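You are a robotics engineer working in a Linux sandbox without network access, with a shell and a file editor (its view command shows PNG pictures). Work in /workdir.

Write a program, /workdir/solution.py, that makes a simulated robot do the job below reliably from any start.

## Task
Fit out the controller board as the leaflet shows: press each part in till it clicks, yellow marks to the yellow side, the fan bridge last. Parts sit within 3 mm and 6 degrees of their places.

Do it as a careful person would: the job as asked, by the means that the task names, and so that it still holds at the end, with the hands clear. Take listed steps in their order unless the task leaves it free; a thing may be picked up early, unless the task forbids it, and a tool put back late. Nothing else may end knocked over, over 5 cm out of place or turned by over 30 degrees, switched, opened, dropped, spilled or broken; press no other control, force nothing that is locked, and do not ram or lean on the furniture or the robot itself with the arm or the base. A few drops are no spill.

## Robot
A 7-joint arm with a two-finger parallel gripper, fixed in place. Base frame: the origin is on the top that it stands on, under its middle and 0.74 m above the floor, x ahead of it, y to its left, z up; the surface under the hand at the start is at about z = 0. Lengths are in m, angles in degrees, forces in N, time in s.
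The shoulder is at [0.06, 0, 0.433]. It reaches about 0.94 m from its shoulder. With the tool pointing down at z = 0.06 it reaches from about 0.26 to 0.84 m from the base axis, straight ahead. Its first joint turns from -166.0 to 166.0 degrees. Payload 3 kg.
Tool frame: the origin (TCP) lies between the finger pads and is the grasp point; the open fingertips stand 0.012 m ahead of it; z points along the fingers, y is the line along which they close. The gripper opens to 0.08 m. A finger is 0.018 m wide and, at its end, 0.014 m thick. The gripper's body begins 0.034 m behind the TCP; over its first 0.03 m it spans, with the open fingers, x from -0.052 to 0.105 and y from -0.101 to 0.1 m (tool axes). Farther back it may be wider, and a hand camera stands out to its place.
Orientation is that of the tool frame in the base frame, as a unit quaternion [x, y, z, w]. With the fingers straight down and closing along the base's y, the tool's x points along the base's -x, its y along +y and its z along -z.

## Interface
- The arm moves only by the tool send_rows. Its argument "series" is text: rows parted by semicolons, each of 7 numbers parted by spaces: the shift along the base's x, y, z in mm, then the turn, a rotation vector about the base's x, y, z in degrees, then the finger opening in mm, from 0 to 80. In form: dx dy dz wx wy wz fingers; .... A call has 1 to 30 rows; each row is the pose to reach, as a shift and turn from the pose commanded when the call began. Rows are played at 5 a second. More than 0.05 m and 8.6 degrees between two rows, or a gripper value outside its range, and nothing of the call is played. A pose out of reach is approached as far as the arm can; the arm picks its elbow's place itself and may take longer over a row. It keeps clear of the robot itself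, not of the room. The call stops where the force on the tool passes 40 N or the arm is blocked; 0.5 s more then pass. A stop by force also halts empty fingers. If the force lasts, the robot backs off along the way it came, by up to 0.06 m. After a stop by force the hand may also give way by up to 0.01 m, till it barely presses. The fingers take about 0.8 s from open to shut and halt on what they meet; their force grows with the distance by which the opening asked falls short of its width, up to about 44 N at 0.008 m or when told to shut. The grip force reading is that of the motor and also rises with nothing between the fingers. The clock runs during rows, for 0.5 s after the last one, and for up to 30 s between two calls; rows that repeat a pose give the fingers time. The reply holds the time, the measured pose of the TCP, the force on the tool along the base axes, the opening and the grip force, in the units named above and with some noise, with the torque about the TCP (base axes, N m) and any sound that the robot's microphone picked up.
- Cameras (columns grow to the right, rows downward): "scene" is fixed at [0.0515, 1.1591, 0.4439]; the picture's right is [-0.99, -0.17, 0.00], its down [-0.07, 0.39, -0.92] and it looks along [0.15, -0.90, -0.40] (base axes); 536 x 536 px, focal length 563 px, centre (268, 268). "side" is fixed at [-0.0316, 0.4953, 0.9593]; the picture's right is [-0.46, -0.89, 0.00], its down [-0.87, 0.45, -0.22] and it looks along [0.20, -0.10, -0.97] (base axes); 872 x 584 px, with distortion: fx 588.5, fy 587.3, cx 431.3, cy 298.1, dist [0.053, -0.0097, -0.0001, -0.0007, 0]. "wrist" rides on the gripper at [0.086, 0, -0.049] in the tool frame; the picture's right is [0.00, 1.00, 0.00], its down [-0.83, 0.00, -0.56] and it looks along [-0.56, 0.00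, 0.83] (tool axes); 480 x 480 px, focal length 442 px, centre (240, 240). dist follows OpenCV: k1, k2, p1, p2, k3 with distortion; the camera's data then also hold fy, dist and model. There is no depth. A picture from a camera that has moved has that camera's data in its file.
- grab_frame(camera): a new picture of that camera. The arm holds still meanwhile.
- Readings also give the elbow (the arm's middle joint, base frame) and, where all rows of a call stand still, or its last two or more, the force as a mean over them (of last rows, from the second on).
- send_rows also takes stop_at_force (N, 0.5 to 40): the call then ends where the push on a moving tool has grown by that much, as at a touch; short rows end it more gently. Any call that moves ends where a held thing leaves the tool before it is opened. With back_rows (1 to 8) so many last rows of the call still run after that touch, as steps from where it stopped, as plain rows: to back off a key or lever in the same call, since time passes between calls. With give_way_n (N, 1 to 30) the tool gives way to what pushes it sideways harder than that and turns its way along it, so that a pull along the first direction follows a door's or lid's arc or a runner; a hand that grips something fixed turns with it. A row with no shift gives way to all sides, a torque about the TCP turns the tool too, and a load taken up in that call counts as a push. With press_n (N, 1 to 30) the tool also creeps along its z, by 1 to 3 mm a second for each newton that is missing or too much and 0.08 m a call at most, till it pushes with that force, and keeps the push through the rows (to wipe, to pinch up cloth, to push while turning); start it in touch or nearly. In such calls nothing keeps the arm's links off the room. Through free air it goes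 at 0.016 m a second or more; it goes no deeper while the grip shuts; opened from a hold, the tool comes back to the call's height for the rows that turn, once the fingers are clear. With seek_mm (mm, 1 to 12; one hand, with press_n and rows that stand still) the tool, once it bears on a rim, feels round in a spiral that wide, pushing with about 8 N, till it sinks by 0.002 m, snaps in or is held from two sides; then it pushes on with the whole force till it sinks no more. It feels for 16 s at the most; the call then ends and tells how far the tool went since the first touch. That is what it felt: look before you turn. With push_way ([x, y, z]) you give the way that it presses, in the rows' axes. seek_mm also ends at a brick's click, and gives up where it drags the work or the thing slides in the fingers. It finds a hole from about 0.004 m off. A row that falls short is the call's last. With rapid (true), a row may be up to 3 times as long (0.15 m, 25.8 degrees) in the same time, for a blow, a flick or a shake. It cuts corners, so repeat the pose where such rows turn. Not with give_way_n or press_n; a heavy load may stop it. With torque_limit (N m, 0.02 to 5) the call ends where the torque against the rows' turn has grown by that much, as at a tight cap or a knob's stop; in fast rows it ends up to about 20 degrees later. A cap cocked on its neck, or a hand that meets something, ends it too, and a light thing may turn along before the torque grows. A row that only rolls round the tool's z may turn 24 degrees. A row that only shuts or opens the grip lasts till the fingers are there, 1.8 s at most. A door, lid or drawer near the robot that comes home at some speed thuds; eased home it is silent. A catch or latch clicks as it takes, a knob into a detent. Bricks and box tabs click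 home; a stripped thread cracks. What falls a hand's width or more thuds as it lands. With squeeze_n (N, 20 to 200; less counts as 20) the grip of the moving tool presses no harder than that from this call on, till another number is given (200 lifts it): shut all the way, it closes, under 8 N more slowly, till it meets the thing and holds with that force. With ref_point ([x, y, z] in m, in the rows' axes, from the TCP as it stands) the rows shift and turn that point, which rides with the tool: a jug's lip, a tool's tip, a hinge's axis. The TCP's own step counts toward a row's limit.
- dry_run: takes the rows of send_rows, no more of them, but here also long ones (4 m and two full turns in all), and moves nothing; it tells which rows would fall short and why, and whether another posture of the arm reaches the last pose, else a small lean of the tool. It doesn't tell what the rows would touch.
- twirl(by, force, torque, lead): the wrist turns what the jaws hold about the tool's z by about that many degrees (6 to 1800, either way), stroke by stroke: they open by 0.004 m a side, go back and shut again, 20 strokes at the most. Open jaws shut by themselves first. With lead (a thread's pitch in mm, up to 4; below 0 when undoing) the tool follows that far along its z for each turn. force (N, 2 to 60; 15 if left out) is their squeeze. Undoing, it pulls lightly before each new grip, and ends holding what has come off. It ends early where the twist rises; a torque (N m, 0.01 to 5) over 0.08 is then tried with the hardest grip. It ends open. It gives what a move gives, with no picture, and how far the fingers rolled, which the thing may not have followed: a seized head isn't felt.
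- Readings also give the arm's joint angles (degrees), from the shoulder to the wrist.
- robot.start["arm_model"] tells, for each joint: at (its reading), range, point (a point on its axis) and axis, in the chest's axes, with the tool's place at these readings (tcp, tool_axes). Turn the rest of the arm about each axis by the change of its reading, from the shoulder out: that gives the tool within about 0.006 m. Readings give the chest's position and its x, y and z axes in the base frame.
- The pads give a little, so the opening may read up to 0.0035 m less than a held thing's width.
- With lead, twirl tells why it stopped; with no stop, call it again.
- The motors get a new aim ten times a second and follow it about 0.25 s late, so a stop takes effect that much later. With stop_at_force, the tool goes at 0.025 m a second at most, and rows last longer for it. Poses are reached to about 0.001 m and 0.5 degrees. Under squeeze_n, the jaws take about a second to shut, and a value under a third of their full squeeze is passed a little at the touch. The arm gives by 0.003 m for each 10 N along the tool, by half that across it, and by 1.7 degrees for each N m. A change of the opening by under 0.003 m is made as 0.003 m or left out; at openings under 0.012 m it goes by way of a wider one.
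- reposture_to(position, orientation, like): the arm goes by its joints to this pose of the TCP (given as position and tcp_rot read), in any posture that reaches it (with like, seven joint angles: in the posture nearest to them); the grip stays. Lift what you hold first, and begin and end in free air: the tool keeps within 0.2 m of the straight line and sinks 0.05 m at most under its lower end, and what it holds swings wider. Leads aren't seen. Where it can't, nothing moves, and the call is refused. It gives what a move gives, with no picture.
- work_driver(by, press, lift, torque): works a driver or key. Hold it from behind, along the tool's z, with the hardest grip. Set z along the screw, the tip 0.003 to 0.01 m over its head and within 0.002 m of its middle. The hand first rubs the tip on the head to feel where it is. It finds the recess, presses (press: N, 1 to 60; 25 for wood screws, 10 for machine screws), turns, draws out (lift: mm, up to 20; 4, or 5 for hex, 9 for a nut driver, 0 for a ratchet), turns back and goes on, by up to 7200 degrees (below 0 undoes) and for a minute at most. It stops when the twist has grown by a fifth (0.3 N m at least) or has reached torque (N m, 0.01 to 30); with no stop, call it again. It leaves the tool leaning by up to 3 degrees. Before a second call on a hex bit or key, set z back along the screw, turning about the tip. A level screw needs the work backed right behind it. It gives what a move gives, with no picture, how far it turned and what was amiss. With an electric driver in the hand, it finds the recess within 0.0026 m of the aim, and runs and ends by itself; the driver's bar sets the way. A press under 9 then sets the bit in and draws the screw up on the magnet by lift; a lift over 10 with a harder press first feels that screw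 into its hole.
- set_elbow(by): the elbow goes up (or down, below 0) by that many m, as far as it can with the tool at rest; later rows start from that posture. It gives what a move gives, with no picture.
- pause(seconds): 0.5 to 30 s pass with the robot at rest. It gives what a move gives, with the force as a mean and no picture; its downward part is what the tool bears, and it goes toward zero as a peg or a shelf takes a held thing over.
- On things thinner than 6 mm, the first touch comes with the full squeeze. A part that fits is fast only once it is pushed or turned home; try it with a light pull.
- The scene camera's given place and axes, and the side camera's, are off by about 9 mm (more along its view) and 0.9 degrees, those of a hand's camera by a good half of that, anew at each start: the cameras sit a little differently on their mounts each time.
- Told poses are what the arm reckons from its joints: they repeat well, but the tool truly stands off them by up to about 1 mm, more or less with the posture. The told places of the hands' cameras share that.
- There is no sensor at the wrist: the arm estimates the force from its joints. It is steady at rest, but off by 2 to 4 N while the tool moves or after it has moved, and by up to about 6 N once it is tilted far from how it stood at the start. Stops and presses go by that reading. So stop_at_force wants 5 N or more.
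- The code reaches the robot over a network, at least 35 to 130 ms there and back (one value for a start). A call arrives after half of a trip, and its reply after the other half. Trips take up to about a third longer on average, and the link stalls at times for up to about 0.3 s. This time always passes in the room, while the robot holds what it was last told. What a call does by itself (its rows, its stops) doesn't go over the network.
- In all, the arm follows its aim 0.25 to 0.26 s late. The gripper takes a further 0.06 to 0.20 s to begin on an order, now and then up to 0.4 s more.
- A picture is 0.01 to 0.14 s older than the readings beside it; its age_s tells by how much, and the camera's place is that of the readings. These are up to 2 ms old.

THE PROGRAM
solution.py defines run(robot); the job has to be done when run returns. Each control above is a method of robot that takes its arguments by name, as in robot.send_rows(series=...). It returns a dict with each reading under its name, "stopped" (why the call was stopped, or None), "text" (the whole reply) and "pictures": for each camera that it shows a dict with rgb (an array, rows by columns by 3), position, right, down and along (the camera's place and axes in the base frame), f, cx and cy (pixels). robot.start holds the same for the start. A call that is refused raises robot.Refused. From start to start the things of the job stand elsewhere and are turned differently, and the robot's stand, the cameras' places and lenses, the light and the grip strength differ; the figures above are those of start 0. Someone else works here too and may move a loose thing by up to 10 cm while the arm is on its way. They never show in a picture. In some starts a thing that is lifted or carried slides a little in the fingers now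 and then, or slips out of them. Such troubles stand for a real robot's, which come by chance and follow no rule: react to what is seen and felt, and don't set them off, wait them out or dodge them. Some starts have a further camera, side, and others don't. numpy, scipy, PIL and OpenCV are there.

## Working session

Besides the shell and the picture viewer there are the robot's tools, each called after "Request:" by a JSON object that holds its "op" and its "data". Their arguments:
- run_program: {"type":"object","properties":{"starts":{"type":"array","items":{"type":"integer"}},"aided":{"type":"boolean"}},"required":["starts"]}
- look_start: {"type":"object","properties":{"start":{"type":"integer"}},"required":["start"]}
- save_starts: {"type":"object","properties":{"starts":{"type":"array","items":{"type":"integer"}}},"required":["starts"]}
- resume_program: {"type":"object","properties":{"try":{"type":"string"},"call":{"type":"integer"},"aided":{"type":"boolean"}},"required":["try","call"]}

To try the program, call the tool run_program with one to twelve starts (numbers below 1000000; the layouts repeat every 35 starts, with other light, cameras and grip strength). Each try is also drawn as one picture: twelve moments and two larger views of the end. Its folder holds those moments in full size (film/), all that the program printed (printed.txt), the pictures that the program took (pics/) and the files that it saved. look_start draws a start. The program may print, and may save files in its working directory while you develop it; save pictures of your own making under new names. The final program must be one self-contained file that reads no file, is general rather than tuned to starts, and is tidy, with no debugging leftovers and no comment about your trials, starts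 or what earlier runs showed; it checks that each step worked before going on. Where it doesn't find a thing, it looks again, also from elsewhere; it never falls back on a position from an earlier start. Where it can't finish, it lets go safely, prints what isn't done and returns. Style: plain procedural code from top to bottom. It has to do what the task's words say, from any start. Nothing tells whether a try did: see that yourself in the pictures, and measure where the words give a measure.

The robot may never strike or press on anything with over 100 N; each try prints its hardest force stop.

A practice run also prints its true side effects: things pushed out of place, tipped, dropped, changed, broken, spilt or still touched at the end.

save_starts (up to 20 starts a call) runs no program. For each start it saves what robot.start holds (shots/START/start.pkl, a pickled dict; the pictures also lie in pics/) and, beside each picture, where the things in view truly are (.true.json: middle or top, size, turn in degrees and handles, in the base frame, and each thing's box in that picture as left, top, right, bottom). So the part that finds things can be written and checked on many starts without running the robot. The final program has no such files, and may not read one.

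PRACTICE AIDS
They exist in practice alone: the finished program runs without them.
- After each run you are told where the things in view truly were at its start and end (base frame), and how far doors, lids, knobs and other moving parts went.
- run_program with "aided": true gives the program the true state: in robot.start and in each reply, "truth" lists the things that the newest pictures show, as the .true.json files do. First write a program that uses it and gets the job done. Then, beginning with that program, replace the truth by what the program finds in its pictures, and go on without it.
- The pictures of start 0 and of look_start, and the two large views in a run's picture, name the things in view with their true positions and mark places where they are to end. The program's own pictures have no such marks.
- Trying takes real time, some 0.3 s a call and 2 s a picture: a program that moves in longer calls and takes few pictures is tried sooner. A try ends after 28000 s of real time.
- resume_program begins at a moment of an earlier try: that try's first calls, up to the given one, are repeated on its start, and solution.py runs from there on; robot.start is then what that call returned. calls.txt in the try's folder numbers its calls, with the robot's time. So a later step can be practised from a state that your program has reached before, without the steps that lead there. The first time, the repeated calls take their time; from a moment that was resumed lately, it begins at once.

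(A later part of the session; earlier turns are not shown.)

View /workdir/pics/a.png

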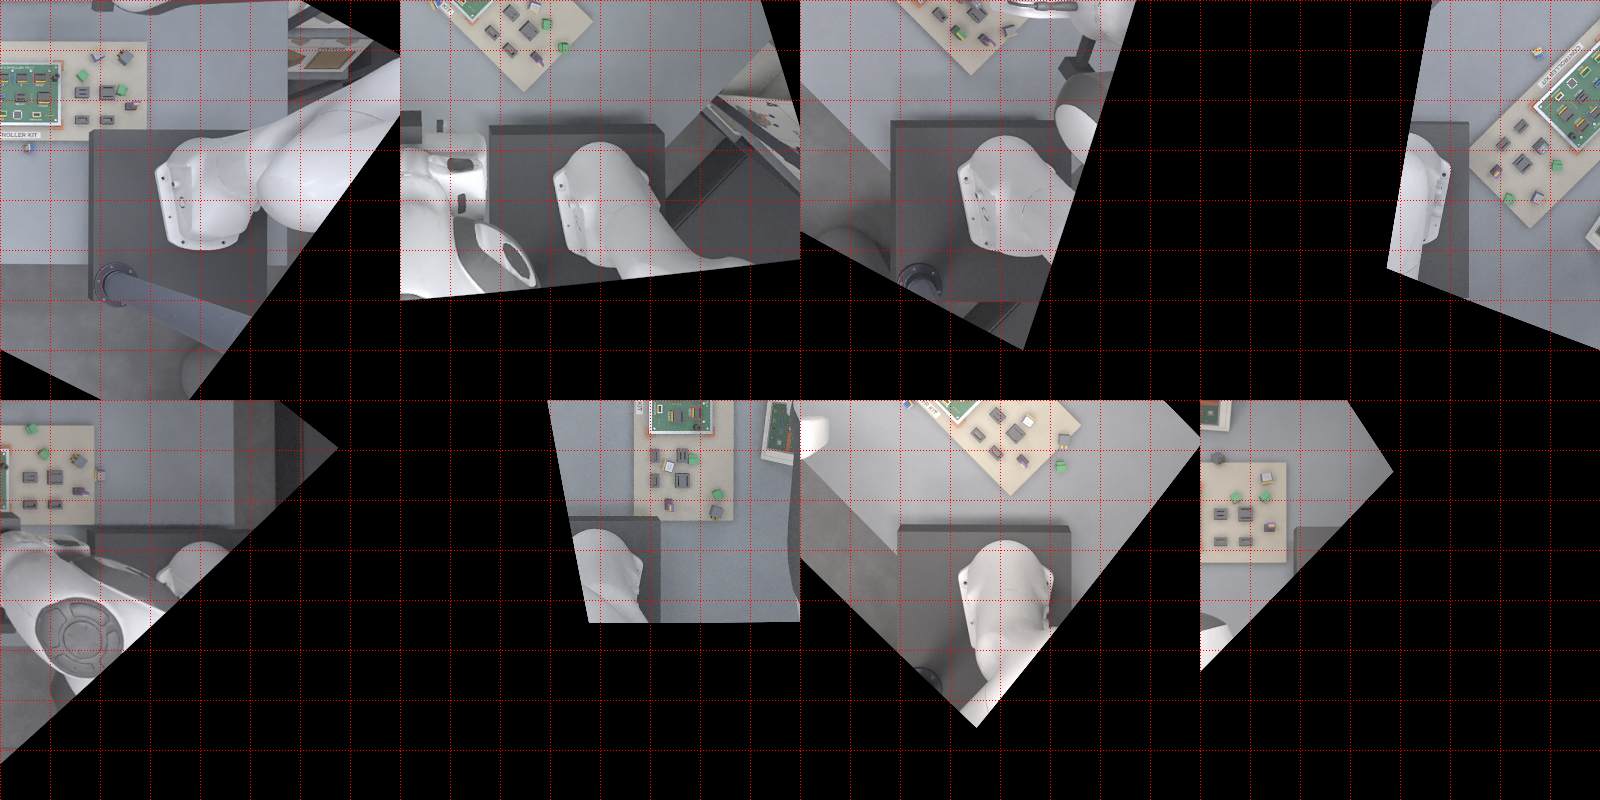

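```bash
cd /workdir; cat > dev/base1.py <<'E'
import time, pickle
import numpy as np, cv2
from scipy.spatial.transform import Rotation as Rot
np.set_printoptions(precision=2,suppress=True,linewidth=200)
CAMP=np.array([85.1,0,-48.4]); CAMR=np.array([[0,1,0],[-0.8265,0,-0.563],[-0.563,0,0.8265]]).T
S={}
def rot(v): return Rot.from_rotvec(v,degrees=True).as_matrix()
def rvec(R): return Rot.from_matrix(R).as_rotvec(degrees=True)
def init(robot):
    S['r']=robot; S['last']=robot.start; S['p'],S['R']=meas(); S['g']=80
    m=robot.start['arm_model']; c=np.array(robot.start['chest position'])*1000
    S['at']=np.array(m['at']); S['lim']=np.array(m['range']); S['pt']=np.array(m['point'])*1000+c
    a=np.array(m['axis']); S['ax']=a/np.linalg.norm(a,axis=1)[:,None]; S['tcp']=np.array(m['tcp'])*1000+c
    S['tR']=Rot.from_matrix(np.array(m['tool_axes']).T).as_matrix()
def fk(q):
    q=np.atleast_2d(q); n=len(q); R=np.tile(np.eye(3),(n,1,1)); t=np.zeros((n,3)); P=[];A=[]
    for j in range(7):
        p=R@S['pt'][j]+t; P.append(p); A.append(R@S['ax'][j])
        R=R@rot((q[:,j]-S['at'][j])[:,None]*S['ax'][j]); t=p-R@S['pt'][j]
    return R@S['tcp']+t,R@S['tR'],np.stack(P,1),np.stack(A,1)
def ik(p,R,it=40):
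    p=np.atleast_2d(p); R=R.reshape(-1,3,3); n=len(p)
    az=np.degrees(np.arctan2(p[:,1],p[:,0]-60)); yaw=np.degrees(np.arctan2(R[:,1,0]+R[:,0,1],R[:,0,0]-R[:,1,1]))
    q=np.tile([0,25,0,120,0,55,0.],(n,1)); q[:,0]=az; q[:,6]=(180-(yaw-az)+225)%360-225
    lo,hi=S['lim'].T+np.array([[4],[-4]])
    for i in range(it):
        fp,fR,P,A=fk(q)
        e=np.hstack([(p-fp)/5,rvec(R@fR.transpose(0,2,1))])
        e*=np.minimum(1,25/(np.linalg.norm(e,axis=1,keepdims=True)+1e-9))
        J=np.concatenate([np.cross(A,fp[:,None]-P)*np.pi/180/5,A],2).transpose(0,2,1)
        w=np.where((q<=lo)|(q>=hi),0.02,1.)
        Ji=(J*w[:,None]).transpose(0,2,1)@np.linalg.inv((J*w[:,None])@J.transpose(0,2,1)+0.002*np.eye(6))
        z=np.zeros((n,7)); z[:,2]=-0.3*q[:,2]*(i<it-8)
        q=np.clip(q+z+(Ji@(e-(J@z[...,None])[...,0])[...,None])[...,0],lo,hi)
    return q,np.linalg.norm(e,axis=1)<0.1
def meas():
    l=S['last']; return np.array(l['position'])*1000,Rot.from_quat(l['tcp_rot']).as_matrix()
def rows_of(poses,g):
    return ';'.join(' '.join('%.3f'%x for x in [*(p-S['p']),*rvec(R@S['R'].T),g]) for p,R in poses)
def send(poses,g=None,**kw):
    g=S['g'] if g is None else g
    while poses:
        m=1
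        while m<min(30,len(poses)) and np.linalg.norm(rvec(poses[m][1]@S['R'].T))<170: m+=1
        t=time.time(); t0=S['last']['time_s']; r=S['r'].send_rows(series=rows_of(poses[:m],g),**kw)
        S['last']=r; S['g']=g; S['p'],S['R']=poses[m-1]; poses=poses[m:]
        mp,mR=meas(); ep=mp-S['p']; er=rvec(mR@S['R'].T)
        bad=r['stopped'] or np.linalg.norm(ep)>3 or np.linalg.norm(er)>1.5
        if S.get('v') or bad: print('n=%d dt=%.1f t+%.1f'%(m,time.time()-t,r['time_s']-t0),mp,ep,er,r['stopped'],r['ft_force'],r['gripper_width'],r['grip_force'],[l for l in r['text'].split('\n') if l.split(':')[0] not in ('time_s','position','tcp_rot','ft_force','torque','gripper_width','grip_force','joint angles','elbow','chest position','chest axes',"joints allow a turn about the tool's z of")])
        if bad: S['p'],S['R']=mp,mR; return r
    return r
def line(p,R=None,g=None,step=45,astep=8,hold=0,**kw):
    R=S['R'] if R is None else R; p=np.array(p,float)
    d=p-S['p']; w=rvec(R@S['R'].T); n=max(1,int(np.ceil(max(np.linalg.norm(d)/step,np.linalg.norm(w)/astep))))
    return send([(S['p']+d*k/n,rot(w*k/n)@S['R']) for k in list(range(1,n+1))+[n]*hold],g,**kw)
def go(p,R,g=None):
    p=np.array(p,float); q,ok=ik(p,R)
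    if not ok[0]: print('no ik',p); return None
    q0=np.array(S['last']['joint angles']); s=np.linspace(0,1,200)
    P,RR,_,_=fk(q0+(q[0]-q0)*s[:,None]); P+=(1-s)[:,None]*(S['p']-P[0])
    P[:,2]=np.maximum(P[:,2],min(p[2],S['p'][2]))
    c=np.r_[0,np.cumsum(np.maximum(np.linalg.norm(np.diff(P,axis=0),axis=1)/44,np.linalg.norm(rvec(RR[1:]@RR[:-1].transpose(0,2,1)),axis=1)/7.4))]
    n=max(1,int(np.ceil(c[-1]))); idx=np.searchsorted(c,c[-1]*np.arange(1,n)/n)
    r=send([(P[i],RR[i]) for i in idx]+[(p,R)],g)
    if S.get('v'): print('   q plan',q[0],'got',r['joint angles'])
    return r
def tool(yaw,tilt=0):
    c,s=np.cos(np.radians(yaw)),np.sin(np.radians(yaw))
    return np.array([[c,s,0],[s,-c,0],[0,0,-1]]).T@rot([0,tilt,0])
def view(t,dist,yaw,tilt):
    R=tool(yaw,tilt); return np.array(t)-dist*R@CAMR[:,2]-R@CAMP,R
def snap(cam='wrist'):
    r=S['r'].grab_frame(camera=cam); S['pic']=r
    return r['pictures'][cam]
E
cat > dev/e3.py <<'E'
def run(robot):
    init(robot); S['v']=1
    go([-20,480,150],tool(0))
    t=time.time(); r=robot.dry_run(series=rows_of([(np.array([-20,880,50.]),tool(0))],80)); print(time.time()-t,r)
    t=time.time(); r=robot.dry_run(series=rows_of([(np.array([-20,580,50.]),tool(0))],80)); print(time.time()-t,r)
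    q,ok=ik(np.array([0,500,150.]),tool(180))
    t=time.time(); t0=S['last']['time_s']; r=robot.reposture_to(position=[0,.5,.15],orientation=list(Rot.from_matrix(tool(180)).as_quat()),like=list(q[0])); print(time.time()-t,r['time_s']-t0,q,r['text'])
    S['last']=r; S['p'],S['R']=meas(); S['v']=0
    for yaw,tilt,z in ((270,0,22),(270,-20,25),(270,-30,35),(270,-40,50),(180,45,25),(180,60,25),(180,68,28),(180,75,38)):
        go([-10,470,80],tool(yaw,tilt),30)
        line([-10,470,z],hold=1)
        print(yaw,tilt,S['last']['ft_force'],S['last']['joint angles'])
        line([-10,470,z-25],step=1.0,stop_at_force=6)
        if tilt in(-30,68): snap('scene')
        line([-10,470,80])
    go([-10,470,150],tool(180,0),80)
    for g in (80,60,40,20,0):
        line(S['p'],g=g,hold=2); snap(); print(S['last']['gripper_width'])
E
cat dev/base1.py dev/e3.py > solution.py
```

```text
(no output)
```

Request:
{"op": "run_program", "data": {"starts": [2]}}

```text
start 2: the program ran to its end; ended at 77 s after 48 calls; force stops 1, the hardest at 40 N; side effects: none; picture: runs/007_start2/film.png
truly, at the start (base frame, m): blue stepper driver middle [0.13, 0.626, 0.011], turned 140.0 degrees; blue stepper driver middle [0.142, 0.419, 0.019], turned 153.0 degrees; blue stepper driver middle [0.147, 0.694, 0.019], turned -62.0 degrees; red stepper driver middle [0.337, 0.781, 0.008], turned -175.0 degrees; red blade fuse middle [0.381, 0.534, 0.003], turned -51.0 degrees; blue blade fuse middle [0.286, 0.67, 0.015], turned 25.0 degrees; grey relay middle [0.245, 0.315, 0.03], turned -90.0 degrees; silver radio module middle [0.287, 0.274, 0.02], turned 107.0 degrees; green terminal plug middle [0.322, 0.207, 0.019], turned 60.0 degrees; green terminal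 plug middle [0.303, 0.154, 0.011], turned 150.0 degrees; purple memory stick middle [0.215, 0.208, 0.031], turned -90.0 degrees; orange fan bridge middle [0.334, 0.655, 0.03], turned -90.0 degrees; controller board middle [0.24, 0.47, 0.029], turned -90.0 degrees; controller kit board middle [0.25, 0.47, 0.011], turned -90.0 degrees; leaflet middle [0.533, 0.477, 0.133], turned -93.0 degrees
truly, at the end (base frame, m): blue stepper driver middle [0.13, 0.626, 0.011], turned 140.0 degrees; blue stepper driver middle [0.142, 0.419, 0.019], turned 153.0 degrees; blue stepper driver middle [0.147, 0.694, 0.019], turned -62.0 degrees; red stepper driver middle [0.337, 0.781, 0.008], turned -175.0 degrees; red blade fuse middle [0.381, 0.534, 0.003], turned -51.0 degrees; blue blade fuse middle [0.286, 0.67, 0.015], turned 25.0 degrees; grey relay middle [0.245, 0.315, 0.03], turned -90.0 degrees; silver radio module middle [0.287, 0.274, 0.02], turned 107.0 degrees; green terminal plug middle [0.322, 0.207, 0.019], turned 60.0 degrees; green terminal plug middle [0.303, 0.154, 0.011], turned 150.0 degrees; purple memory stick middle [0.215, 0.208, 0.031], turned -90.0 degrees; orange fan bridge middle [0.334, 0.655, 0.03], turned -90.0 degrees; controller board middle [0.24, 0.47, 0.029], turned -90.0 degrees; controller kit board middle [0.25, 0.47, 0.011], turned -90.0 degrees
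-40 [2.0, 0.8, -0.5] [115.0, 45.2, -17.6, 141.3, -17.4, -25.7, 31.4]
180 45 [1.7, 3.2, 1.4] [51.0, 55.0, 33.9, 125.5, 43.7, 23.5, 32.3]
n=25 dt=3.0 t+3.4 [ -9.9 470.4  14.7] [ 0.1  0.4 14.7] [ 0.17 -0.23 -0.19] stopped in row 13: the force on the tool changed by as much as was asked; the commanded pose now lies on the row's line, as far along as the tool got [1.8, 2.5, 1.1] 0.0304 0.0 ["stopped in row 13: the force on the tool changed by as much as was asked; the commanded pose now lies on the row's line, as far along as the tool got"]
180 60 [1.4, 2.3, 1.6] [44.4, 61.5, 34.5, 120.1, 42.9, 37.9, 27.9]
n=25 dt=1.1 t+1.6 [-10.7 470.1  22.3] [-0.7  0.1 22.3] [-0.41  0.   -0.03] stopped in row 5: the force on the tool changed by as much as was asked; the commanded pose now lies on the row's line, as far along as the tool got [1.8, 3.2, 1.8] 0.0304 0.1 ["stopped in row 5: the force on the tool changed by as much as was asked; the commanded pose now lies on the row's line, as far along as the tool got"]
n=3 dt=1.0 t+1.3 [-10.3 469.4  31.5] [-0.3 -0.6  3.5] [-0.09  0.24  0.06] stopped in row 3: the force on the tool passed its limit at 40 N (the readings are from after the stop); the commanded pose is now the measured one [1.2, 3.5, 6.2] 0.0304 0.1 ['stops so far: 1, the hardest at 40 N', 'stopped in row 3: the force on the tool passed its limit at 40 N (the readings are from after the stop); the commanded pose is now the measured one']
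180 68 [1.2, 3.5, 6.2] [41.0, 64.7, 34.9, 117.5, 42.1, 45.6, 26.2]
n=29 dt=1.7 t+1.3 [-10.3 469.4  31.1] [-0.3 -0.6 28.1] [ 0.   -0.41  0.  ] stopped in row 4: the force on the tool changed by as much as was asked; the commanded pose now lies on the row's line, as far along as the tool got [1.4, 2.8, 2.7] 0.0304 0.1 ['stops so far: 1, the hardest at 40 N', "stopped in row 4: the force on the tool changed by as much as was asked; the commanded pose now lies on the row's line, as far along as the tool got"]
180 75 [0.5, 3.2, 5.2] [38.7, 67.8, 35.2, 114.7, 41.3, 52.4, 25.8]
n=25 dt=1.2 t+1.2 [ -9.8 470.4  38.7] [ 0.2  0.4 25.7] [-0.11  0.05  0.23] stopped in row 3: the force on the tool changed by as much as was asked; the commanded pose now lies on the row's line, as far along as the tool got [1.7, 3.8, 2.3] 0.0304 0.0 ['stops so far: 1, the hardest at 40 N', "stopped in row 3: the force on the tool changed by as much as was asked; the commanded pose now lies on the row's line, as far along as the tool got"]
0.08
0.06
0.04
0.02
0.0
```

```bash
cd /workdir; cut -c1-420 runs/007_start2/printed.txt | head -36 | sed 's/the force on the tool changed by as much as was asked; the commanded pose now lies on the row.s line, as far along as the tool got/TOUCH/g'; P=runs/007_start2/pics; ls $P | tr '\n' ' '; python3 - <<'E'
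import cv2,glob,numpy as np
f=sorted(glob.glob('/workdir/runs/007_start2/pics/*wrist.png'))[1:]
ims=[(255*(cv2.imread(x)[330:]/255.)**0.55).astype(np.uint8) for x in f]
a=cv2.resize(np.vstack([ims[0],ims[2],ims[3],ims[4]]),None,fx=1.6,fy=1.6)
f=sorted(glob.glob('/workdir/runs/007_start2/pics/*scene.png'))[1:]
b=np.vstack([cv2.resize(cv2.imread(x)[130:430,200:536],(538,480)) for x in f])
cv2.imwrite('/workdir/pics/a.png',np.hstack([a,b]))
E
```

```text
n=23 dt=3.7 t+5.2 [ -1.4 482.9 161.7] [0.54 0.22 0.06] [-0.24 -0.25  0.02] None [2.0, 1.6, 0.6] 0.08 0.0 []
n=2 dt=1.6 t+1.0 [-20.1 480.4 150.2] [-0.1  0.4  0.2] [ 0.34 -0.23  0.11] None [1.4, 0.2, 0.2] 0.08 0.1 []
   q plan [ 99.45  22.37  -0.   138.81  -0.    18.82 -80.55] got [72.8, 24.8, 22.7, 137.7, -27.4, 21.2, -60.7]
0.7823023796081543 {'stopped': None, 'text': 'would fall short: row 1 (row 1: the arm is stretched; short by 0.096 m and 0.0 degrees; no clear posture reaches the last pose from here)', 'would fall short': 'row 1 (row 1: the arm is stretched; short by 0.096 m and 0.0 degrees; no clear posture reaches the last pose from here)', 'pictures': {}}
0.22824883460998535 {'stopped': None, 'text': 'every row is in reach', 'every row is in reach': '', 'pictures': {}}
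4.381631374359131 4.7 [[ 96.83  24.04  -0.   135.53  -0.    20.43  96.83]] time_s: 10.9
position: [-0.0002, 0.5002, 0.1495]
tcp_rot: [0.001, 1.0, -0.002, 0.0]
ft_force: [0.1, 1.0, 0.4]
torque: [0.09, -0.11, -0.05]
gripper_width: 0.08
grip_force: 0.2
joint angles: [97.9, 24.2, -0.9, 135.3, 1.2, 20.8, 96.1]
elbow: [0.0331, 0.203, 0.6881]
chest position: [-0.0001, 0.0001, 0.433]
chest axes: [[1.0, 0.0, 0.0], [0.0, 1.0, 0.0], [0.0, 0.0, 1.0]]
270 0 [1.7, 0.7, 1.0] [88.1, 44.0, 4.7, 130.8, -31.3, 6.1, 32.7]
n=25 dt=3.1 t+3.5 [ -9.5 470.3  11.9] [ 0.5  0.3 14.9] [0.08 0.08 0.  ] stopped in row 15: TOUCH [1.4, 0.0, 1.3] 0.0304 0.1 ["stopped in row 15: TOUCH"]
270 -20 [1.9, 0.3, 0.6] [116.5, 50.5, -19.1, 138.2, -19.6, -27.9, 35.4]
n=25 dt=2.8 t+3.6 [-10.3 469.7  14.3] [-0.3 -0.3 14.3] [-0.21 -0.12  0.23] stopped in row 15: TOUCH [1.5, 1.2, -1.0] 0.0304 0.0 ["stopped in row 15: TOUCH"]
no ik [-10. 470.  80.]
270 -30 [1.4, 0.6, -0.1] [115.6, 48.3, -18.3, 139.5, -18.5, -27.1, 33.3]
n=25 dt=4.8 t+5.4 [ -9.6 469.8  14.2] [ 0.4 -0.2  4.2] [0. 0. 0.] stopped in row 24: TOUCH [2.1, 0.1, 0.0] 0.0304 0.0 ["stopped in row 24: TOUCH"]
no ik [-10. 470.  80.]
270 -40 [2.0, 0.8, -0.5] [115.0, 45.2, -17.6, 141.3, -17.4, -25.7, 31.4]
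180 45 [1.7, 3.2, 1.4] [51.0, 55.0, 33.9, 125.5, 43.7, 23.5, 32.3]
n=25 dt=3.0 t+3.4 [ -9.9 470.4  14.7] [ 0.1  0.4 14.7] [ 0.17 -0.23 -0.19] stopped in row 13: TOUCH [1.8, 2.5, 1.1] 0.0304 0.0 ["stopped in row 13: TOUCH"]
180 60 [1.4, 2.3, 1.6] [44.4, 61.5, 34.5, 120.1, 42.9, 37.9, 27.9]
n=25 dt=1.1 t+1.6 [-10.7 470.1  22.3] [-0.7  0.1 22.3] [-0.41  0.   -0.03] stopped in row 5: TOUCH [1.8, 3.2, 1.8] 0.0304 0.1 ["stopped in row 5: TOUCH"]
n=3 dt=1.0 t+1.3 [-10.3 469.4  31.5] [-0.3 -0.6  3.5] [-0.09  0.24  0.06] stopped in row 3: the force on the tool passed its limit at 40 N (the readings are from after the stop); the commanded pose is now the measured one [1.2, 3.5, 6.2] 0.0304 0.1 ['stops so far: 1, the hardest at 40 N', 'stopped in row 3: the force on the tool passed its limit at 40 N (the readings are from after the stop); the commanded pose is no
180 68 [1.2, 3.5, 6.2] [41.0, 64.7, 34.9, 117.5, 42.1, 45.6, 26.2]
n=29 dt=1.7 t+1.3 [-10.3 469.4  31.1] [-0.3 -0.6 28.1] [ 0.   -0.41  0.  ] stopped in row 4: TOUCH [1.4, 2.8, 2.7] 0.0304 0.1 ['stops so far: 1, the hardest at 40 N', "stopped in row 4: the force on the tool changed by as much as was asked; the commanded pose now lies on the row's line, as far 
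180 75 [0.5, 3.2, 5.2] [38.7, 67.8, 35.2, 114.7, 41.3, 52.4, 25.8]
n=25 dt=1.2 t+1.2 [ -9.8 470.4  38.7] [ 0.2  0.4 25.7] [-0.11  0.05  0.23] stopped in row 3: TOUCH [1.7, 3.8, 2.3] 0.0304 0.0 ['stops so far: 1, the hardest at 40 N', "stopped in row 3: the force on the tool changed by as much as was asked; the commanded pose now lies on the row's line, as far 
0.08
0.06
000_scene.json 000_scene.png 000_side.json 000_side.png 000_wrist.json 000_wrist.png 021_scene.json 021_scene.png 041_scene.json 041_scene.png 050_wrist.json 050_wrist.png 053_wrist.json 053_wrist.png 055_wrist.json 055_wrist.png 057_wrist.json 057_wrist.png 059_wrist.json 059_wrist.png 
```

View /workdir/pics/a.png

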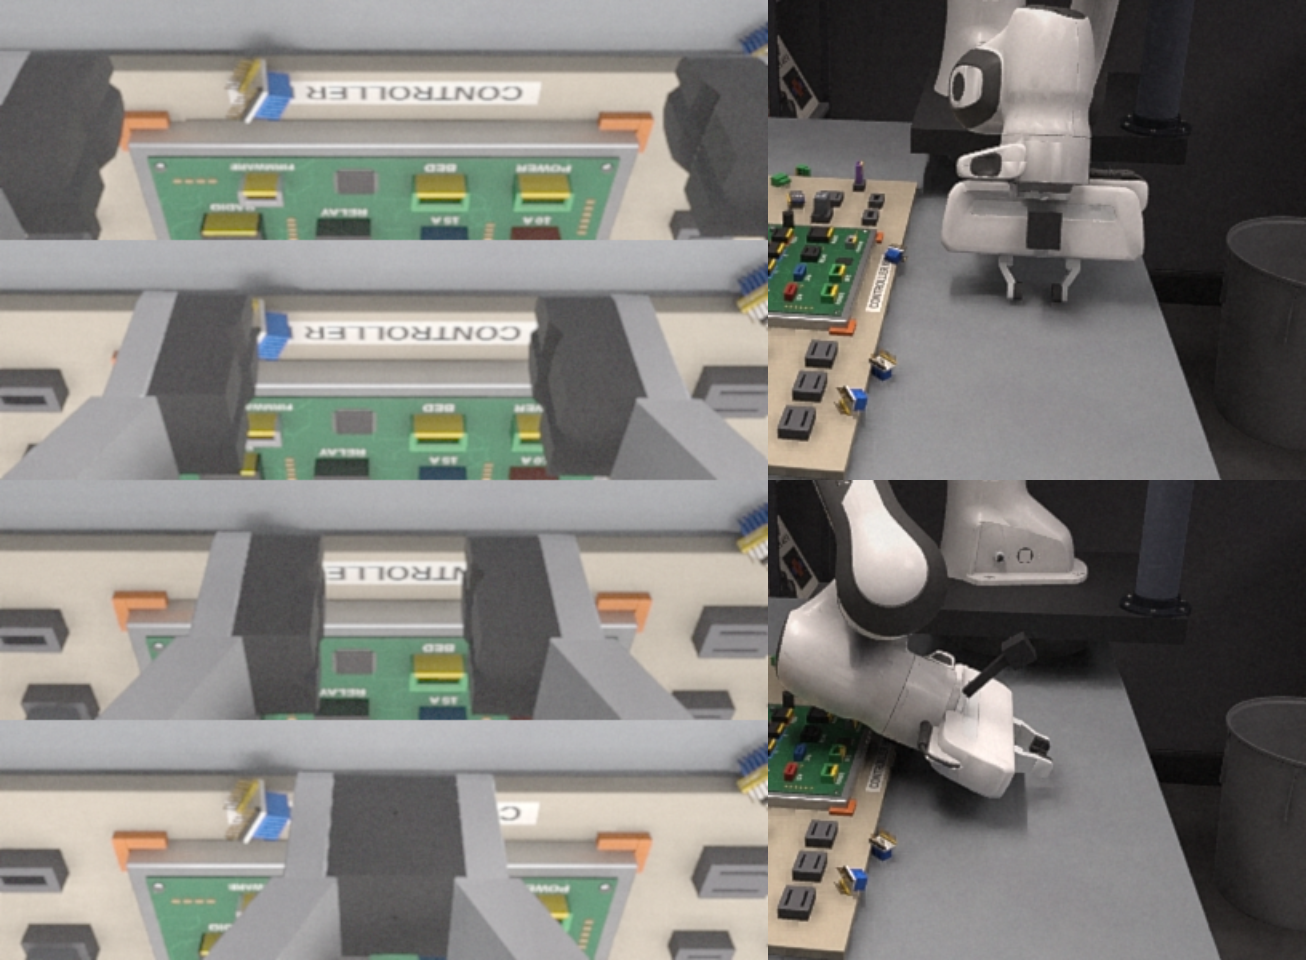

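```bash
cd /workdir; cat > dev/io_.py <<'E'
import glob,json,cv2,numpy as np
from scipy.spatial.transform import Rotation as Rot
np.set_printoptions(precision=2,suppress=True,linewidth=200)
def load(run,cam='wrist'):
    out=[]
    for f in sorted(glob.glob(f'/workdir/runs/{run}/pics/*_{cam}.png')):
        d=json.load(open(f[:-4]+'.json')); d['rgb']=cv2.imread(f)[...,::-1].copy(); d['name']=f.split('/')[-1][:3]
        for k in ('position','right','down','along'): d[k]=np.array(d[k])
        out.append(d)
    return out
E
cat > dev/ba.py <<'E'
from io_ import *
from scipy.optimize import least_squares
V=load('005_start0')[7:]+load('006_start0')[1:]
sift=cv2.SIFT_create(contrastThreshold=0.02)
F=[]
for v in V:
    g=cv2.cvtColor(v['rgb'],cv2.COLOR_RGB2GRAY); m=np.ones_like(g); m[345:,:100]=0; m[345:,400:]=0
    k,d=sift.detectAndCompute(g,m); F.append((np.array([x.pt for x in k])-0.25+0.5,d))
    v['R']=Rot.from_matrix(np.array([v['right'],v['down'],v['along']]).T).as_matrix(); v['p']=v['position']*1000
def rays(v,uv,x):
    R=v['R']@Rot.from_rotvec(x[3:6],degrees=True).as_matrix(); p=v['p']+v['R']@x[:3]
    d=np.c_[(uv-240)/v['f'],np.ones(len(uv))]@R.T
    return p,d/np.linalg.norm(d,axis=1)[:,None]
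def gap(i,j,a,b,x):
    p,d=rays(V[i],a,x); q,e=rays(V[j],b,x); n=np.cross(d,e); nn=np.linalg.norm(n,axis=1)
    s=np.einsum('ij,ij->i',np.cross(q-p,e),n)/nn**2
    return n@(q-p)/nn/np.maximum(s,80)*442,p+d*s[:,None]
M=[];bf=cv2.BFMatcher()
for i in range(len(V)):
    for j in range(i):
        if len(F[i][0])<10 or len(F[j][0])<10 or not 30<np.linalg.norm(V[i]['p']-V[j]['p'])<300: continue
        m=[a for a,b in bf.knnMatch(F[i][1],F[j][1],k=2) if a.distance<0.65*b.distance]
        if len(m)<8: continue
        a=F[i][0][[k.queryIdx for k in m]]; b=F[j][0][[k.trainIdx for k in m]]
        g,P=gap(i,j,a,b,np.zeros(6)); ok=(abs(g)<40)&(P[:,2]>-5)&(P[:,2]<55)
        if ok.sum()>=8: M.append((i,j,a[ok],b[ok]))
print(len(M),sum(len(m[2]) for m in M))
f=lambda x:np.concatenate([gap(*m,x)[0] for m in M]+[x/[5,5,5,1,1,1]*0.3])
r=least_squares(f,np.zeros(6),loss='soft_l1',f_scale=2); r=least_squares(f,r.x,loss='cauchy',f_scale=0.5)
print(r.x,np.median(abs(r.fun)))
P=np.vstack([gap(*m,r.x)[1][abs(gap(*m,r.x)[0])<0.6] for m in M])
h,e=np.histogram(P[:,2],np.arange(-2,50,0.5)); print([(a,b) for a,b in zip(e.tolist(),h.tolist()) if b>15])
np.save('he0.npy',r.x)
E
cd dev; python3 ba.py
```

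```text
150 3535
[-3.44  4.33 -6.7  -0.15  0.24 -0.25] 0.4721581096819047
[(10.5, 20), (11.0, 38), (11.5, 302), (12.0, 223), (12.5, 43), (13.0, 26), (13.5, 16), (24.0, 21), (24.5, 30), (25.0, 114), (25.5, 487), (26.0, 263), (26.5, 52), (27.0, 17)]
```

```bash
cd /workdir/dev; cat >> io_.py <<'E'
def prep(V,he,bp=(240,370),byaw=-90):
    B=Rot.from_euler('z',byaw,degrees=True).as_matrix()
    for v in V:
        R=Rot.from_matrix(np.array([v['right'],v['down'],v['along']]).T).as_matrix(); p=v['position']*1000+R@he[:3]
        R=R@Rot.from_rotvec(he[3:],degrees=True).as_matrix()
        v['R']=B.T@R; v['p']=B.T@(p-[bp[0],bp[1],0])
    return V
def proj(v,P):
    q=(P-v['p'])@v['R']; return q[...,:2]/q[...,2:]*v['f']+239.5
def ortho(V,z,u0,u1,v0,v1,s,gam=0.6):
    U,W=np.meshgrid(np.arange(u0,u1,1/s),np.arange(v1,v0,-1/s)); P=np.stack([U,W,U*0+z],-1)
    out=np.zeros(U.shape+(3,),np.uint8); best=np.full(U.shape,1e9)
    for v in V:
        uv=proj(v,P).astype(np.float32); im=cv2.remap(v['rgb'][...,::-1].copy(),uv[...,0],uv[...,1],cv2.INTER_CUBIC)
        d=np.hypot(U-v['p'][0],W-v['p'][1]); d[(uv.min(-1)<0)|(uv.max(-1)>479)|((uv[...,1]>345)&(abs(uv[...,0]-240)>140))|(((P-v['p'])@v['R'])[...,2]<10)]=1e9
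        out[d<best]=im[d<best]; best=np.minimum(best,d)
    out=(255*(out/255.)**gam).astype(np.uint8)
    for u in range(-400,400,10):
        if u0<=u<u1: out[::4,int((u-u0)*s)]=(255,0,255); cv2.putText(out,str(u),(int((u-u0)*s)+1,12),0,0.38,(0,0,0),1)
        if v0<u<=v1: out[int((v1-u)*s),::4]=(255,0,255); cv2.putText(out,str(u),(0,int((v1-u)*s)-1),0,0.38,(0,0,0),1)
    return out
E
python3 - <<'E'
from io_ import *
he=np.load('he0.npy')
V=prep(load('005_start0')[8:14],he)
cv2.imwrite('../pics/a.png',ortho(V,34,-120,120,-80,80,6))
V=prep(load('006_start0')[61:],he)
print([ (v['p'].round(),v['R'][2,2].round(2)) for v in V])
E
```

```text
[(array([-85.,  17., 150.]), np.float64(-0.68)), (array([-85., -55., 169.]), np.float64(-0.77)), (array([-15.,  16., 150.]), np.float64(-0.69)), (array([-16., -55., 168.]), np.float64(-0.77)), (array([-86.,  67., 149.]), np.float64(-0.68)), (array([-85.,  -5., 168.]), np.float64(-0.77)), (array([-15.,  67., 149.]), np.float64(-0.69)), (array([-15.,  -4., 168.]), np.float64(-0.77)), (array([305.,  36., 149.]), np.float64(-0.69)), (array([305., -34., 168.]), np.float64(-0.77)), (array([365.,  37., 148.]), np.float64(-0.68)), (array([364., -13., 165.]), np.float64(-0.78))]
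```

View /workdir/pics/a.png

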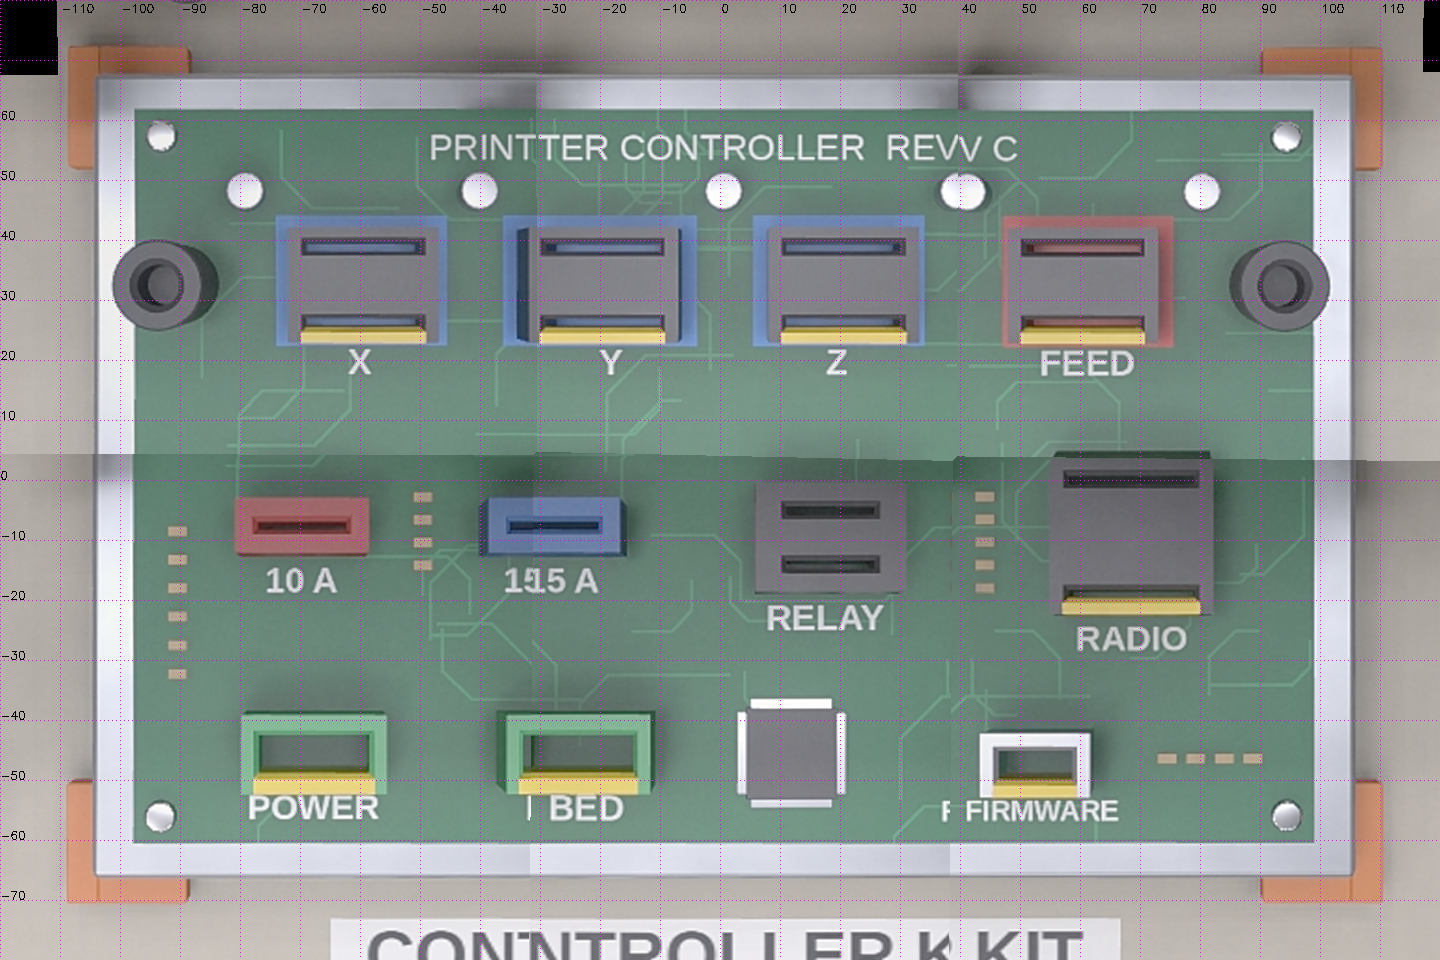

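```bash
cd /workdir; cat > dev/col1.py <<'E'
def boxes(rows,R=np.eye(3),t=np.zeros(3)):
    a=np.array(rows,float).reshape(-1,3,2)
    return a.mean(2)@R.T+t,np.tile(R,(len(a),1,1)),(a[:,:,1]-a[:,:,0])/2
def join(*bs): return tuple(np.concatenate(x) for x in zip(*bs))
def separation(c1,R1,h1,c2,R2,h2):
    R=R1.transpose(0,2,1)@R2; t=np.einsum('nji,nj->ni',R1,c2-c1); A=abs(R)
    s=np.maximum((abs(t)-h1-np.einsum('nij,nj->ni',A,h2)).max(1),(abs(np.einsum('ni,nij->nj',t,R))-np.einsum('ni,nij->nj',h1,A)-h2).max(1))
    a,b=[1,2,0],[2,0,1]
    e=abs(t[:,b,None]*R[:,a]-t[:,a,None]*R[:,b])-h1[:,a,None]*A[:,b]-h1[:,b,None]*A[:,a]-h2[:,None,a]*A[:,:,b]-h2[:,None,b]*A[:,:,a]
    n=1-R*R
    return np.maximum(s,np.where(n>1e-3,e/np.sqrt(np.maximum(n,1e-3)),-1e9).max((1,2)))
def clearance(p,R,body,world,far=20):
    c=p[:,None]+np.einsum('nij,kj->nki',R,body[0])
    d=abs(np.einsum('nkoi,oij->nkoj',c[:,:,None]-world[0],world[1]))-world[2]
    d=np.linalg.norm(np.maximum(d,0),axis=-1)-np.linalg.norm(body[2],axis=1)[:,None]
    n,k,o=np.nonzero(d<far); out=np.full(len(p),float(far))
    np.minimum.at(out,n,separation(c[n,k],R[n]@body[1][k],body[2][k],world[0][o],world[1][o],world[2][o]))
    return out
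def hand(w):
    h=w/2
    return boxes([[-9,9,h,h+15,-7,12],[-9,9,-h-15,-h,-7,12],[-11,11,h+5,h+26,-34,-7],[-11,11,-h-26,-h-5,-34,-7],
      [-22,22,-102,102,-104,-34],[-53,-20,-20,20,-95,-45],[70,106,-18,18,-80,-36],[20,80,-12,12,-110,-65],[-65,65,-65,65,-160,-104],[-60,60,-60,60,-290,-160]])
def truthworld(tr):
    cb=[t for t in tr if t['name']=='controller board'][0]
    B=rot([0,0,cb['yaw']]); o=np.array(cb['centre'])*[1000,1000,0]
    W=[boxes([[-2000,2000,-2000,2000,-100,0],[-200,143,-138,218,55,102],[-100,140,-110,110,100,500]]),boxes([[-300,300,-100,120,0,24],[-108,108,-70,70,0,46],[-300,-80,70,120,0,46],[-520,-340,-80,110,0,60]],B,o)]
    for t in tr:
        c=np.array(t['centre'])*1000
        if t['name']=='leaflet':
            W.append(boxes([[-212,212,-200,0,0,282]],rot([0,0,t['yaw']])@rot([-20,0,0])@np.diag([1,-1,1]),c*[1,1,0]+rot([0,0,t['yaw']])@[0,-100,0]))
        elif t['size'][0]<0.03: W.append(boxes([[-18,18,-18,18,-18,18]],np.eye(3),c))
    return B,o,join(*W)
def fly(p,R,W):
    q,ok=ik(p,R); q0=np.array(S['last']['joint angles'])
    P,RR,_,_=fk(q0+(q[0]-q0)*np.linspace(0,1,25)[:,None]); P[:,2]=np.maximum(P[:,2],min(p[2],S['p'][2]))
    for up in (0,40,100,200,300):
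        if clearance(P+[0,0,up],RR,hand(S['g']),W).min()>6: break
    if up: line(S['p']+[0,0,up]); go(p+[0,0,up],R); line(p,R)
    else: go(p,R)
def look(t,dist,W,seen,tilts=(-15,0,15,34),yaws=np.arange(0,360,20),spread=50):
    c=[view(t,dist,y,k) for y in yaws for k in tilts]; P=np.array([x[0] for x in c]); R=np.array([x[1] for x in c])
    q,ok=ik(P,R); ok&=clearance(P,R,hand(S['g']),W)>10
    if not ok.any(): print('no view',t); return
    al=R@CAMR[:,2]; cost=abs(q-S['last']['joint angles']).max(1)+1000*~ok
    for s in seen: cost+=10*np.maximum(0,spread-np.degrees(np.arccos(np.clip(al@s,-1,1))))
    i=cost.argmin(); fly(P[i],R[i],W); seen.append(al[i]); return snap()
E
cat > dev/e4.py <<'E'
def run(robot):
    init(robot); tr={}
    def upd(r):
        for t in r['truth']: tr[(t['name'],tuple(t['centre']))]=t
    upd(robot.start)
    if not any(t['name']=='controller board' for t in tr.values()):
        line(S['p']+[0,0,60]); go([300,300,380],tool(315,30)); snap(); upd(S['pic'])
    B,o,W=truthworld(list(tr.values())); ya=np.degrees(np.arctan2(B[1,1],B[0,1]))
    log=[]
    for u in (220,0,-220):
        look(o+B@[u,20,0],400,W,[],tilts=(34,),yaws=ya+np.array([0,20,40])); upd(S['pic']); log.append(('survey',u))
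    B,o,W=truthworld(list(tr.values())); seen=[]
    for k in range(4):
        if look(o+B@[0,0,30],230 if k==0 else 170,W,seen,spread=45): log.append(('board',k))
    for u in (170,-200):
        seen=[]
        for k in range(2):
            if look(o+B@[u,-25,20],170,W,seen): log.append(('holder',u))
    for t in sorted(tr.values(),key=lambda t:(B.T@t['centre'])[0]):
        if t['size'][0]>0.2: continue
        seen=[]
        for k in range(3):
            if look(np.array(t['centre'])*1000,120 if t['size'][0]<0.1 else 220,W,seen): log.append((t['name'],t))
    line(S['p']+[0,0,60]); print('T',S['last']['time_s'],time.time())
    pickle.dump((log,list(tr.values())),open('log.pkl','wb'))
E
cat dev/base1.py dev/col1.py dev/e4.py > solution.py
```

```text
(no output)
```

Request:
{"op": "run_program", "data": {"starts": [0,29,3,7], "aided": true}}

```text
start 0: the program crashed; ended at 0 s after 0 calls; force stops 0; side effects: none; picture: runs/008_start0/film.png
truly, at the start (base frame, m): blue stepper driver middle [0.187, 0.666, 0.019], turned 113.0 degrees; blue stepper driver middle [0.123, 0.331, 0.01], turned -85.0 degrees; blue stepper driver middle [0.109, 0.651, 0.007], turned 40.0 degrees; red stepper driver middle [0.251, 0.698, 0.01], turned 162.0 degrees; red blade fuse middle [0.265, 0.538, 0.015], turned -80.0 degrees; blue blade fuse middle [0.377, 0.424, 0.003], turned -156.0 degrees; grey relay middle [0.323, 0.124, 0.02], turned -41.0 degrees; silver radio module middle [0.326, 0.183, 0.02], turned 118.0 degrees; green terminal plug middle [0.283, 0.214, 0.019], turned -137.0 degrees; green terminal plug middle [0.249, 0.128, 0.019], turned 162.0 degrees; purple memory stick middle [0.215, 0.108, 0.031], turned -90.0 degrees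; orange fan bridge middle [0.334, 0.555, 0.03], turned -90.0 degrees; leaflet middle [0.549, 0.368, 0.133], turned -90.0 degrees; controller board middle [0.24, 0.37, 0.029], turned -90.0 degrees; controller kit board middle [0.25, 0.37, 0.011], turned -90.0 degrees
truly, at the end (base frame, m): blue stepper driver middle [0.187, 0.666, 0.019], turned 113.0 degrees; blue stepper driver middle [0.123, 0.331, 0.01], turned -85.0 degrees; blue stepper driver middle [0.109, 0.651, 0.007], turned 40.0 degrees; red stepper driver middle [0.251, 0.698, 0.01], turned 162.0 degrees; red blade fuse middle [0.265, 0.538, 0.015], turned -80.0 degrees; blue blade fuse middle [0.377, 0.424, 0.003], turned -156.0 degrees; grey relay middle [0.323, 0.124, 0.02], turned -41.0 degrees; silver radio module middle [0.326, 0.183, 0.02], turned 118.0 degrees; green terminal plug middle [0.283, 0.214, 0.019], turned -137.0 degrees; green terminal plug middle [0.249, 0.128, 0.019], turned 162.0 degrees; purple memory stick middle [0.215, 0.108, 0.031], turned -90.0 degrees; orange fan bridge middle [0.334, 0.555, 0.03], turned -90.0 degrees; leaflet middle [0.549, 0.368, 0.133], turned -90.0 degrees; controller board middle [0.24, 0.37, 0.029], turned -90.0 degrees; controller kit board middle [0.25, 0.37, 0.011], turned -90.0 degrees
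no view [260. 150.   0.]
Traceback (most recent call last):
  File "solution.py", line 131, in run
    look(o+B@[u,20,0],400,W,[],tilts=(34,),yaws=ya+np.array([0,20,40])); upd(S['pic']); log.append(('survey',u))
                                                                             ~^^^^^^^
KeyError: 'pic'

start 29: the program crashed; ended at 0 s after 0 calls; force stops 0; side effects: none; picture: runs/008_start29/film.png
truly, at the start (base frame, m): blue stepper driver middle [0.408, -0.516, 0.019], turned 172.0 degrees; blue stepper driver middle [0.46, -0.643, 0.019], turned 16.0 degrees; blue stepper driver middle [0.262, -0.285, 0.019], turned -130.0 degrees; red stepper driver middle [0.407, -0.362, 0.011], turned -46.0 degrees; red blade fuse middle [0.394, -0.589, 0.015], turned 64.0 degrees; blue blade fuse middle [0.249, -0.534, 0.015], turned -69.0 degrees; grey relay middle [0.094, -0.292, 0.02], turned 115.0 degrees; silver radio module middle [0.037, -0.229, 0.008], turned -89.0 degrees; green terminal plug middle [0.103, -0.353, 0.019], turned 78.0 degrees; green terminal plug middle [0.211, -0.311, 0.019], turned -158.0 degrees; purple memory stick middle [0.136, -0.228, 0.031], turned 135.0 degrees; orange fan bridge middle [0.318, -0.68, 0.016], turned 138.0 degrees; controller board middle [0.304, -0.431, 0.029], turned 135.0 degrees; controller kit board middle [0.297, -0.438, 0.011], turned 135.0 degrees
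truly, at the end (base frame, m): blue stepper driver middle [0.408, -0.516, 0.019], turned 172.0 degrees; blue stepper driver middle [0.46, -0.643, 0.019], turned 16.0 degrees; blue stepper driver middle [0.262, -0.285, 0.019], turned -130.0 degrees; red stepper driver middle [0.407, -0.362, 0.011], turned -46.0 degrees; red blade fuse middle [0.394, -0.589, 0.015], turned 64.0 degrees; blue blade fuse middle [0.249, -0.534, 0.015], turned -69.0 degrees; grey relay middle [0.094, -0.292, 0.02], turned 115.0 degrees; silver radio module middle [0.037, -0.229, 0.008], turned -89.0 degrees; green terminal plug middle [0.103, -0.353, 0.019], turned 78.0 degrees; green terminal plug middle [0.211, -0.311, 0.019], turned -158.0 degrees; purple memory stick middle [0.136, -0.228, 0.031], turned 135.0 degrees; orange fan bridge middle [0.318, -0.68, 0.016], turned 138.0 degrees; controller board middle [0.304, -0.431, 0.029], turned 135.0 degrees; controller kit board middle [0.297, -0.438, 0.011], turned 135.0 degrees
no view [ 134.29 -289.58    0.  ]
Traceback (most recent call last):
  File "solution.py", line 131, in run
    look(o+B@[u,20,0],400,W,[],tilts=(34,),yaws=ya+np.array([0,20,40])); upd(S['pic']); log.append(('survey',u))
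                                                                             ~^^^^^^^
KeyError: 'pic'

start 3: the program crashed; ended at 0 s after 0 calls; force stops 0; side effects: none; picture: runs/008_start3/film.png
truly, at the start (base frame, m): blue stepper driver middle [0.559, 0.371, 0.014], turned 21.0 degrees; blue stepper driver middle [0.532, 0.362, 0.01], turned -164.0 degrees; blue stepper driver middle [0.716, 0.388, 0.014], turned -135.0 degrees; red stepper driver middle [0.431, 0.257, 0.01], turned -162.0 degrees; red blade fuse middle [0.608, 0.243, 0.015], turned -57.0 degrees; blue blade fuse middle [0.644, 0.262, 0.015], turned -97.0 degrees; grey relay middle [0.382, 0.025, 0.03], turned 36.0 degrees; silver radio module middle [0.319, -0.057, 0.02], turned -73.0 degrees; green terminal plug middle [0.403, -0.001, 0.019], turned 77.0 degrees; green terminal plug middle [0.315, 0.053, 0.026], turned -135.0 degrees; purple memory stick middle [0.299, -0.005, 0.031], turned -135.0 degrees; orange fan bridge middle [0.699, 0.227, 0.03], turned -135.0 degrees; controller board middle [0.502, 0.163, 0.029], turned -135.0 degrees; controller kit board middle [0.509, 0.155, 0.011], turned -135.0 degrees; leaflet middle [0.735, -0.027, 0.133], turned -128.0 degrees
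truly, at the end (base frame, m): blue stepper driver middle [0.559, 0.371, 0.014], turned 21.0 degrees; blue stepper driver middle [0.532, 0.362, 0.01], turned -164.0 degrees; blue stepper driver middle [0.716, 0.388, 0.014], turned -135.0 degrees; red stepper driver middle [0.431, 0.257, 0.01], turned -162.0 degrees; red blade fuse middle [0.608, 0.243, 0.015], turned -57.0 degrees; blue blade fuse middle [0.644, 0.262, 0.015], turned -97.0 degrees; grey relay middle [0.382, 0.025, 0.03], turned 36.0 degrees; silver radio module middle [0.319, -0.057, 0.02], turned -73.0 degrees; green terminal plug middle [0.403, -0.001, 0.019], turned 77.0 degrees; green terminal plug middle [0.315, 0.053, 0.026], turned -135.0 degrees; purple memory stick middle [0.299, -0.005, 0.031], turned -135.0 degrees; orange fan bridge middle [0.699, 0.227, 0.03], turned -135.0 degrees; controller board middle [0.502, 0.163, 0.029], turned -135.0 degrees; controller kit board middle [0.509, 0.155, 0.011], turned -135.0 degrees; leaflet middle [0.735, -0.027, 0.133], turned -128.0 degrees
no view [360.58  -6.71   0.  ]
Traceback (most recent call last):
  File "solution.py", line 131, in run
    look(o+B@[u,20,0],400,W,[],tilts=(34,),yaws=ya+np.array([0,20,40])); upd(S['pic']); log.append(('survey',u))
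                                                                             ~^^^^^^^
KeyError: 'pic'

start 7: the program crashed; ended at 0 s after 0 calls; force stops 0; side effects: none; picture: runs/008_start7/film.png
truly, at the start (base frame, m): blue stepper driver middle [0.405, -0.463, 0.019], turned -139.0 degrees; blue stepper driver middle [0.359, -0.433, 0.019], turned -96.0 degrees; blue stepper driver middle [0.286, -0.286, 0.008], turned 120.0 degrees; red stepper driver middle [0.399, -0.562, 0.019], turned -107.0 degrees; red blade fuse middle [0.34, -0.544, 0.025], turned 135.0 degrees; blue blade fuse middle [0.171, -0.504, 0.015], turned 138.0 degrees; grey relay middle [0.085, -0.29, 0.03], turned 135.0 degrees; silver radio module middle [-0.027, -0.284, 0.02], turned -26.0 degrees; green terminal plug middle [-0.031, -0.222, 0.019], turned 158.0 degrees; green terminal plug middle [0.044, -0.325, 0.019], turned -94.0 degrees; purple memory stick middle [0.03, -0.193, 0.031], turned 135.0 degrees; orange fan bridge middle [0.263, -0.593, 0.03], turned 135.0 degrees; leaflet middle [0.001, -0.589, 0.133], turned 146.0 degrees; controller board middle [0.198, -0.396, 0.029], turned 135.0 degrees; controller kit board middle [0.191, -0.403, 0.011], turned 135.0 degrees
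truly, at the end (base frame, m): blue stepper driver middle [0.405, -0.463, 0.019], turned -139.0 degrees; blue stepper driver middle [0.359, -0.433, 0.019], turned -96.0 degrees; blue stepper driver middle [0.286, -0.286, 0.008], turned 120.0 degrees; red stepper driver middle [0.399, -0.562, 0.019], turned -107.0 degrees; red blade fuse middle [0.34, -0.544, 0.025], turned 135.0 degrees; blue blade fuse middle [0.171, -0.504, 0.015], turned 138.0 degrees; grey relay middle [0.085, -0.29, 0.03], turned 135.0 degrees; silver radio module middle [-0.027, -0.284, 0.02], turned -26.0 degrees; green terminal plug middle [-0.031, -0.222, 0.019], turned 158.0 degrees; green terminal plug middle [0.044, -0.325, 0.019], turned -94.0 degrees; purple memory stick middle [0.03, -0.193, 0.031], turned 135.0 degrees; orange fan bridge middle [0.263, -0.593, 0.03], turned 135.0 degrees; leaflet middle [0.001, -0.589, 0.133], turned 146.0 degrees; controller board middle [0.198, -0.396, 0.029], turned 135.0 degrees; controller kit board middle [0.191, -0.403, 0.011], turned 135.0 degrees
no view [  28.29 -254.58    0.  ]
Traceback (most recent call last):
  File "solution.py", line 131, in run
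    look(o+B@[u,20,0],400,W,[],tilts=(34,),yaws=ya+np.array([0,20,40])); upd(S['pic']); log.append(('survey',u))
                                                                             ~^^^^^^^
KeyError: 'pic'
```

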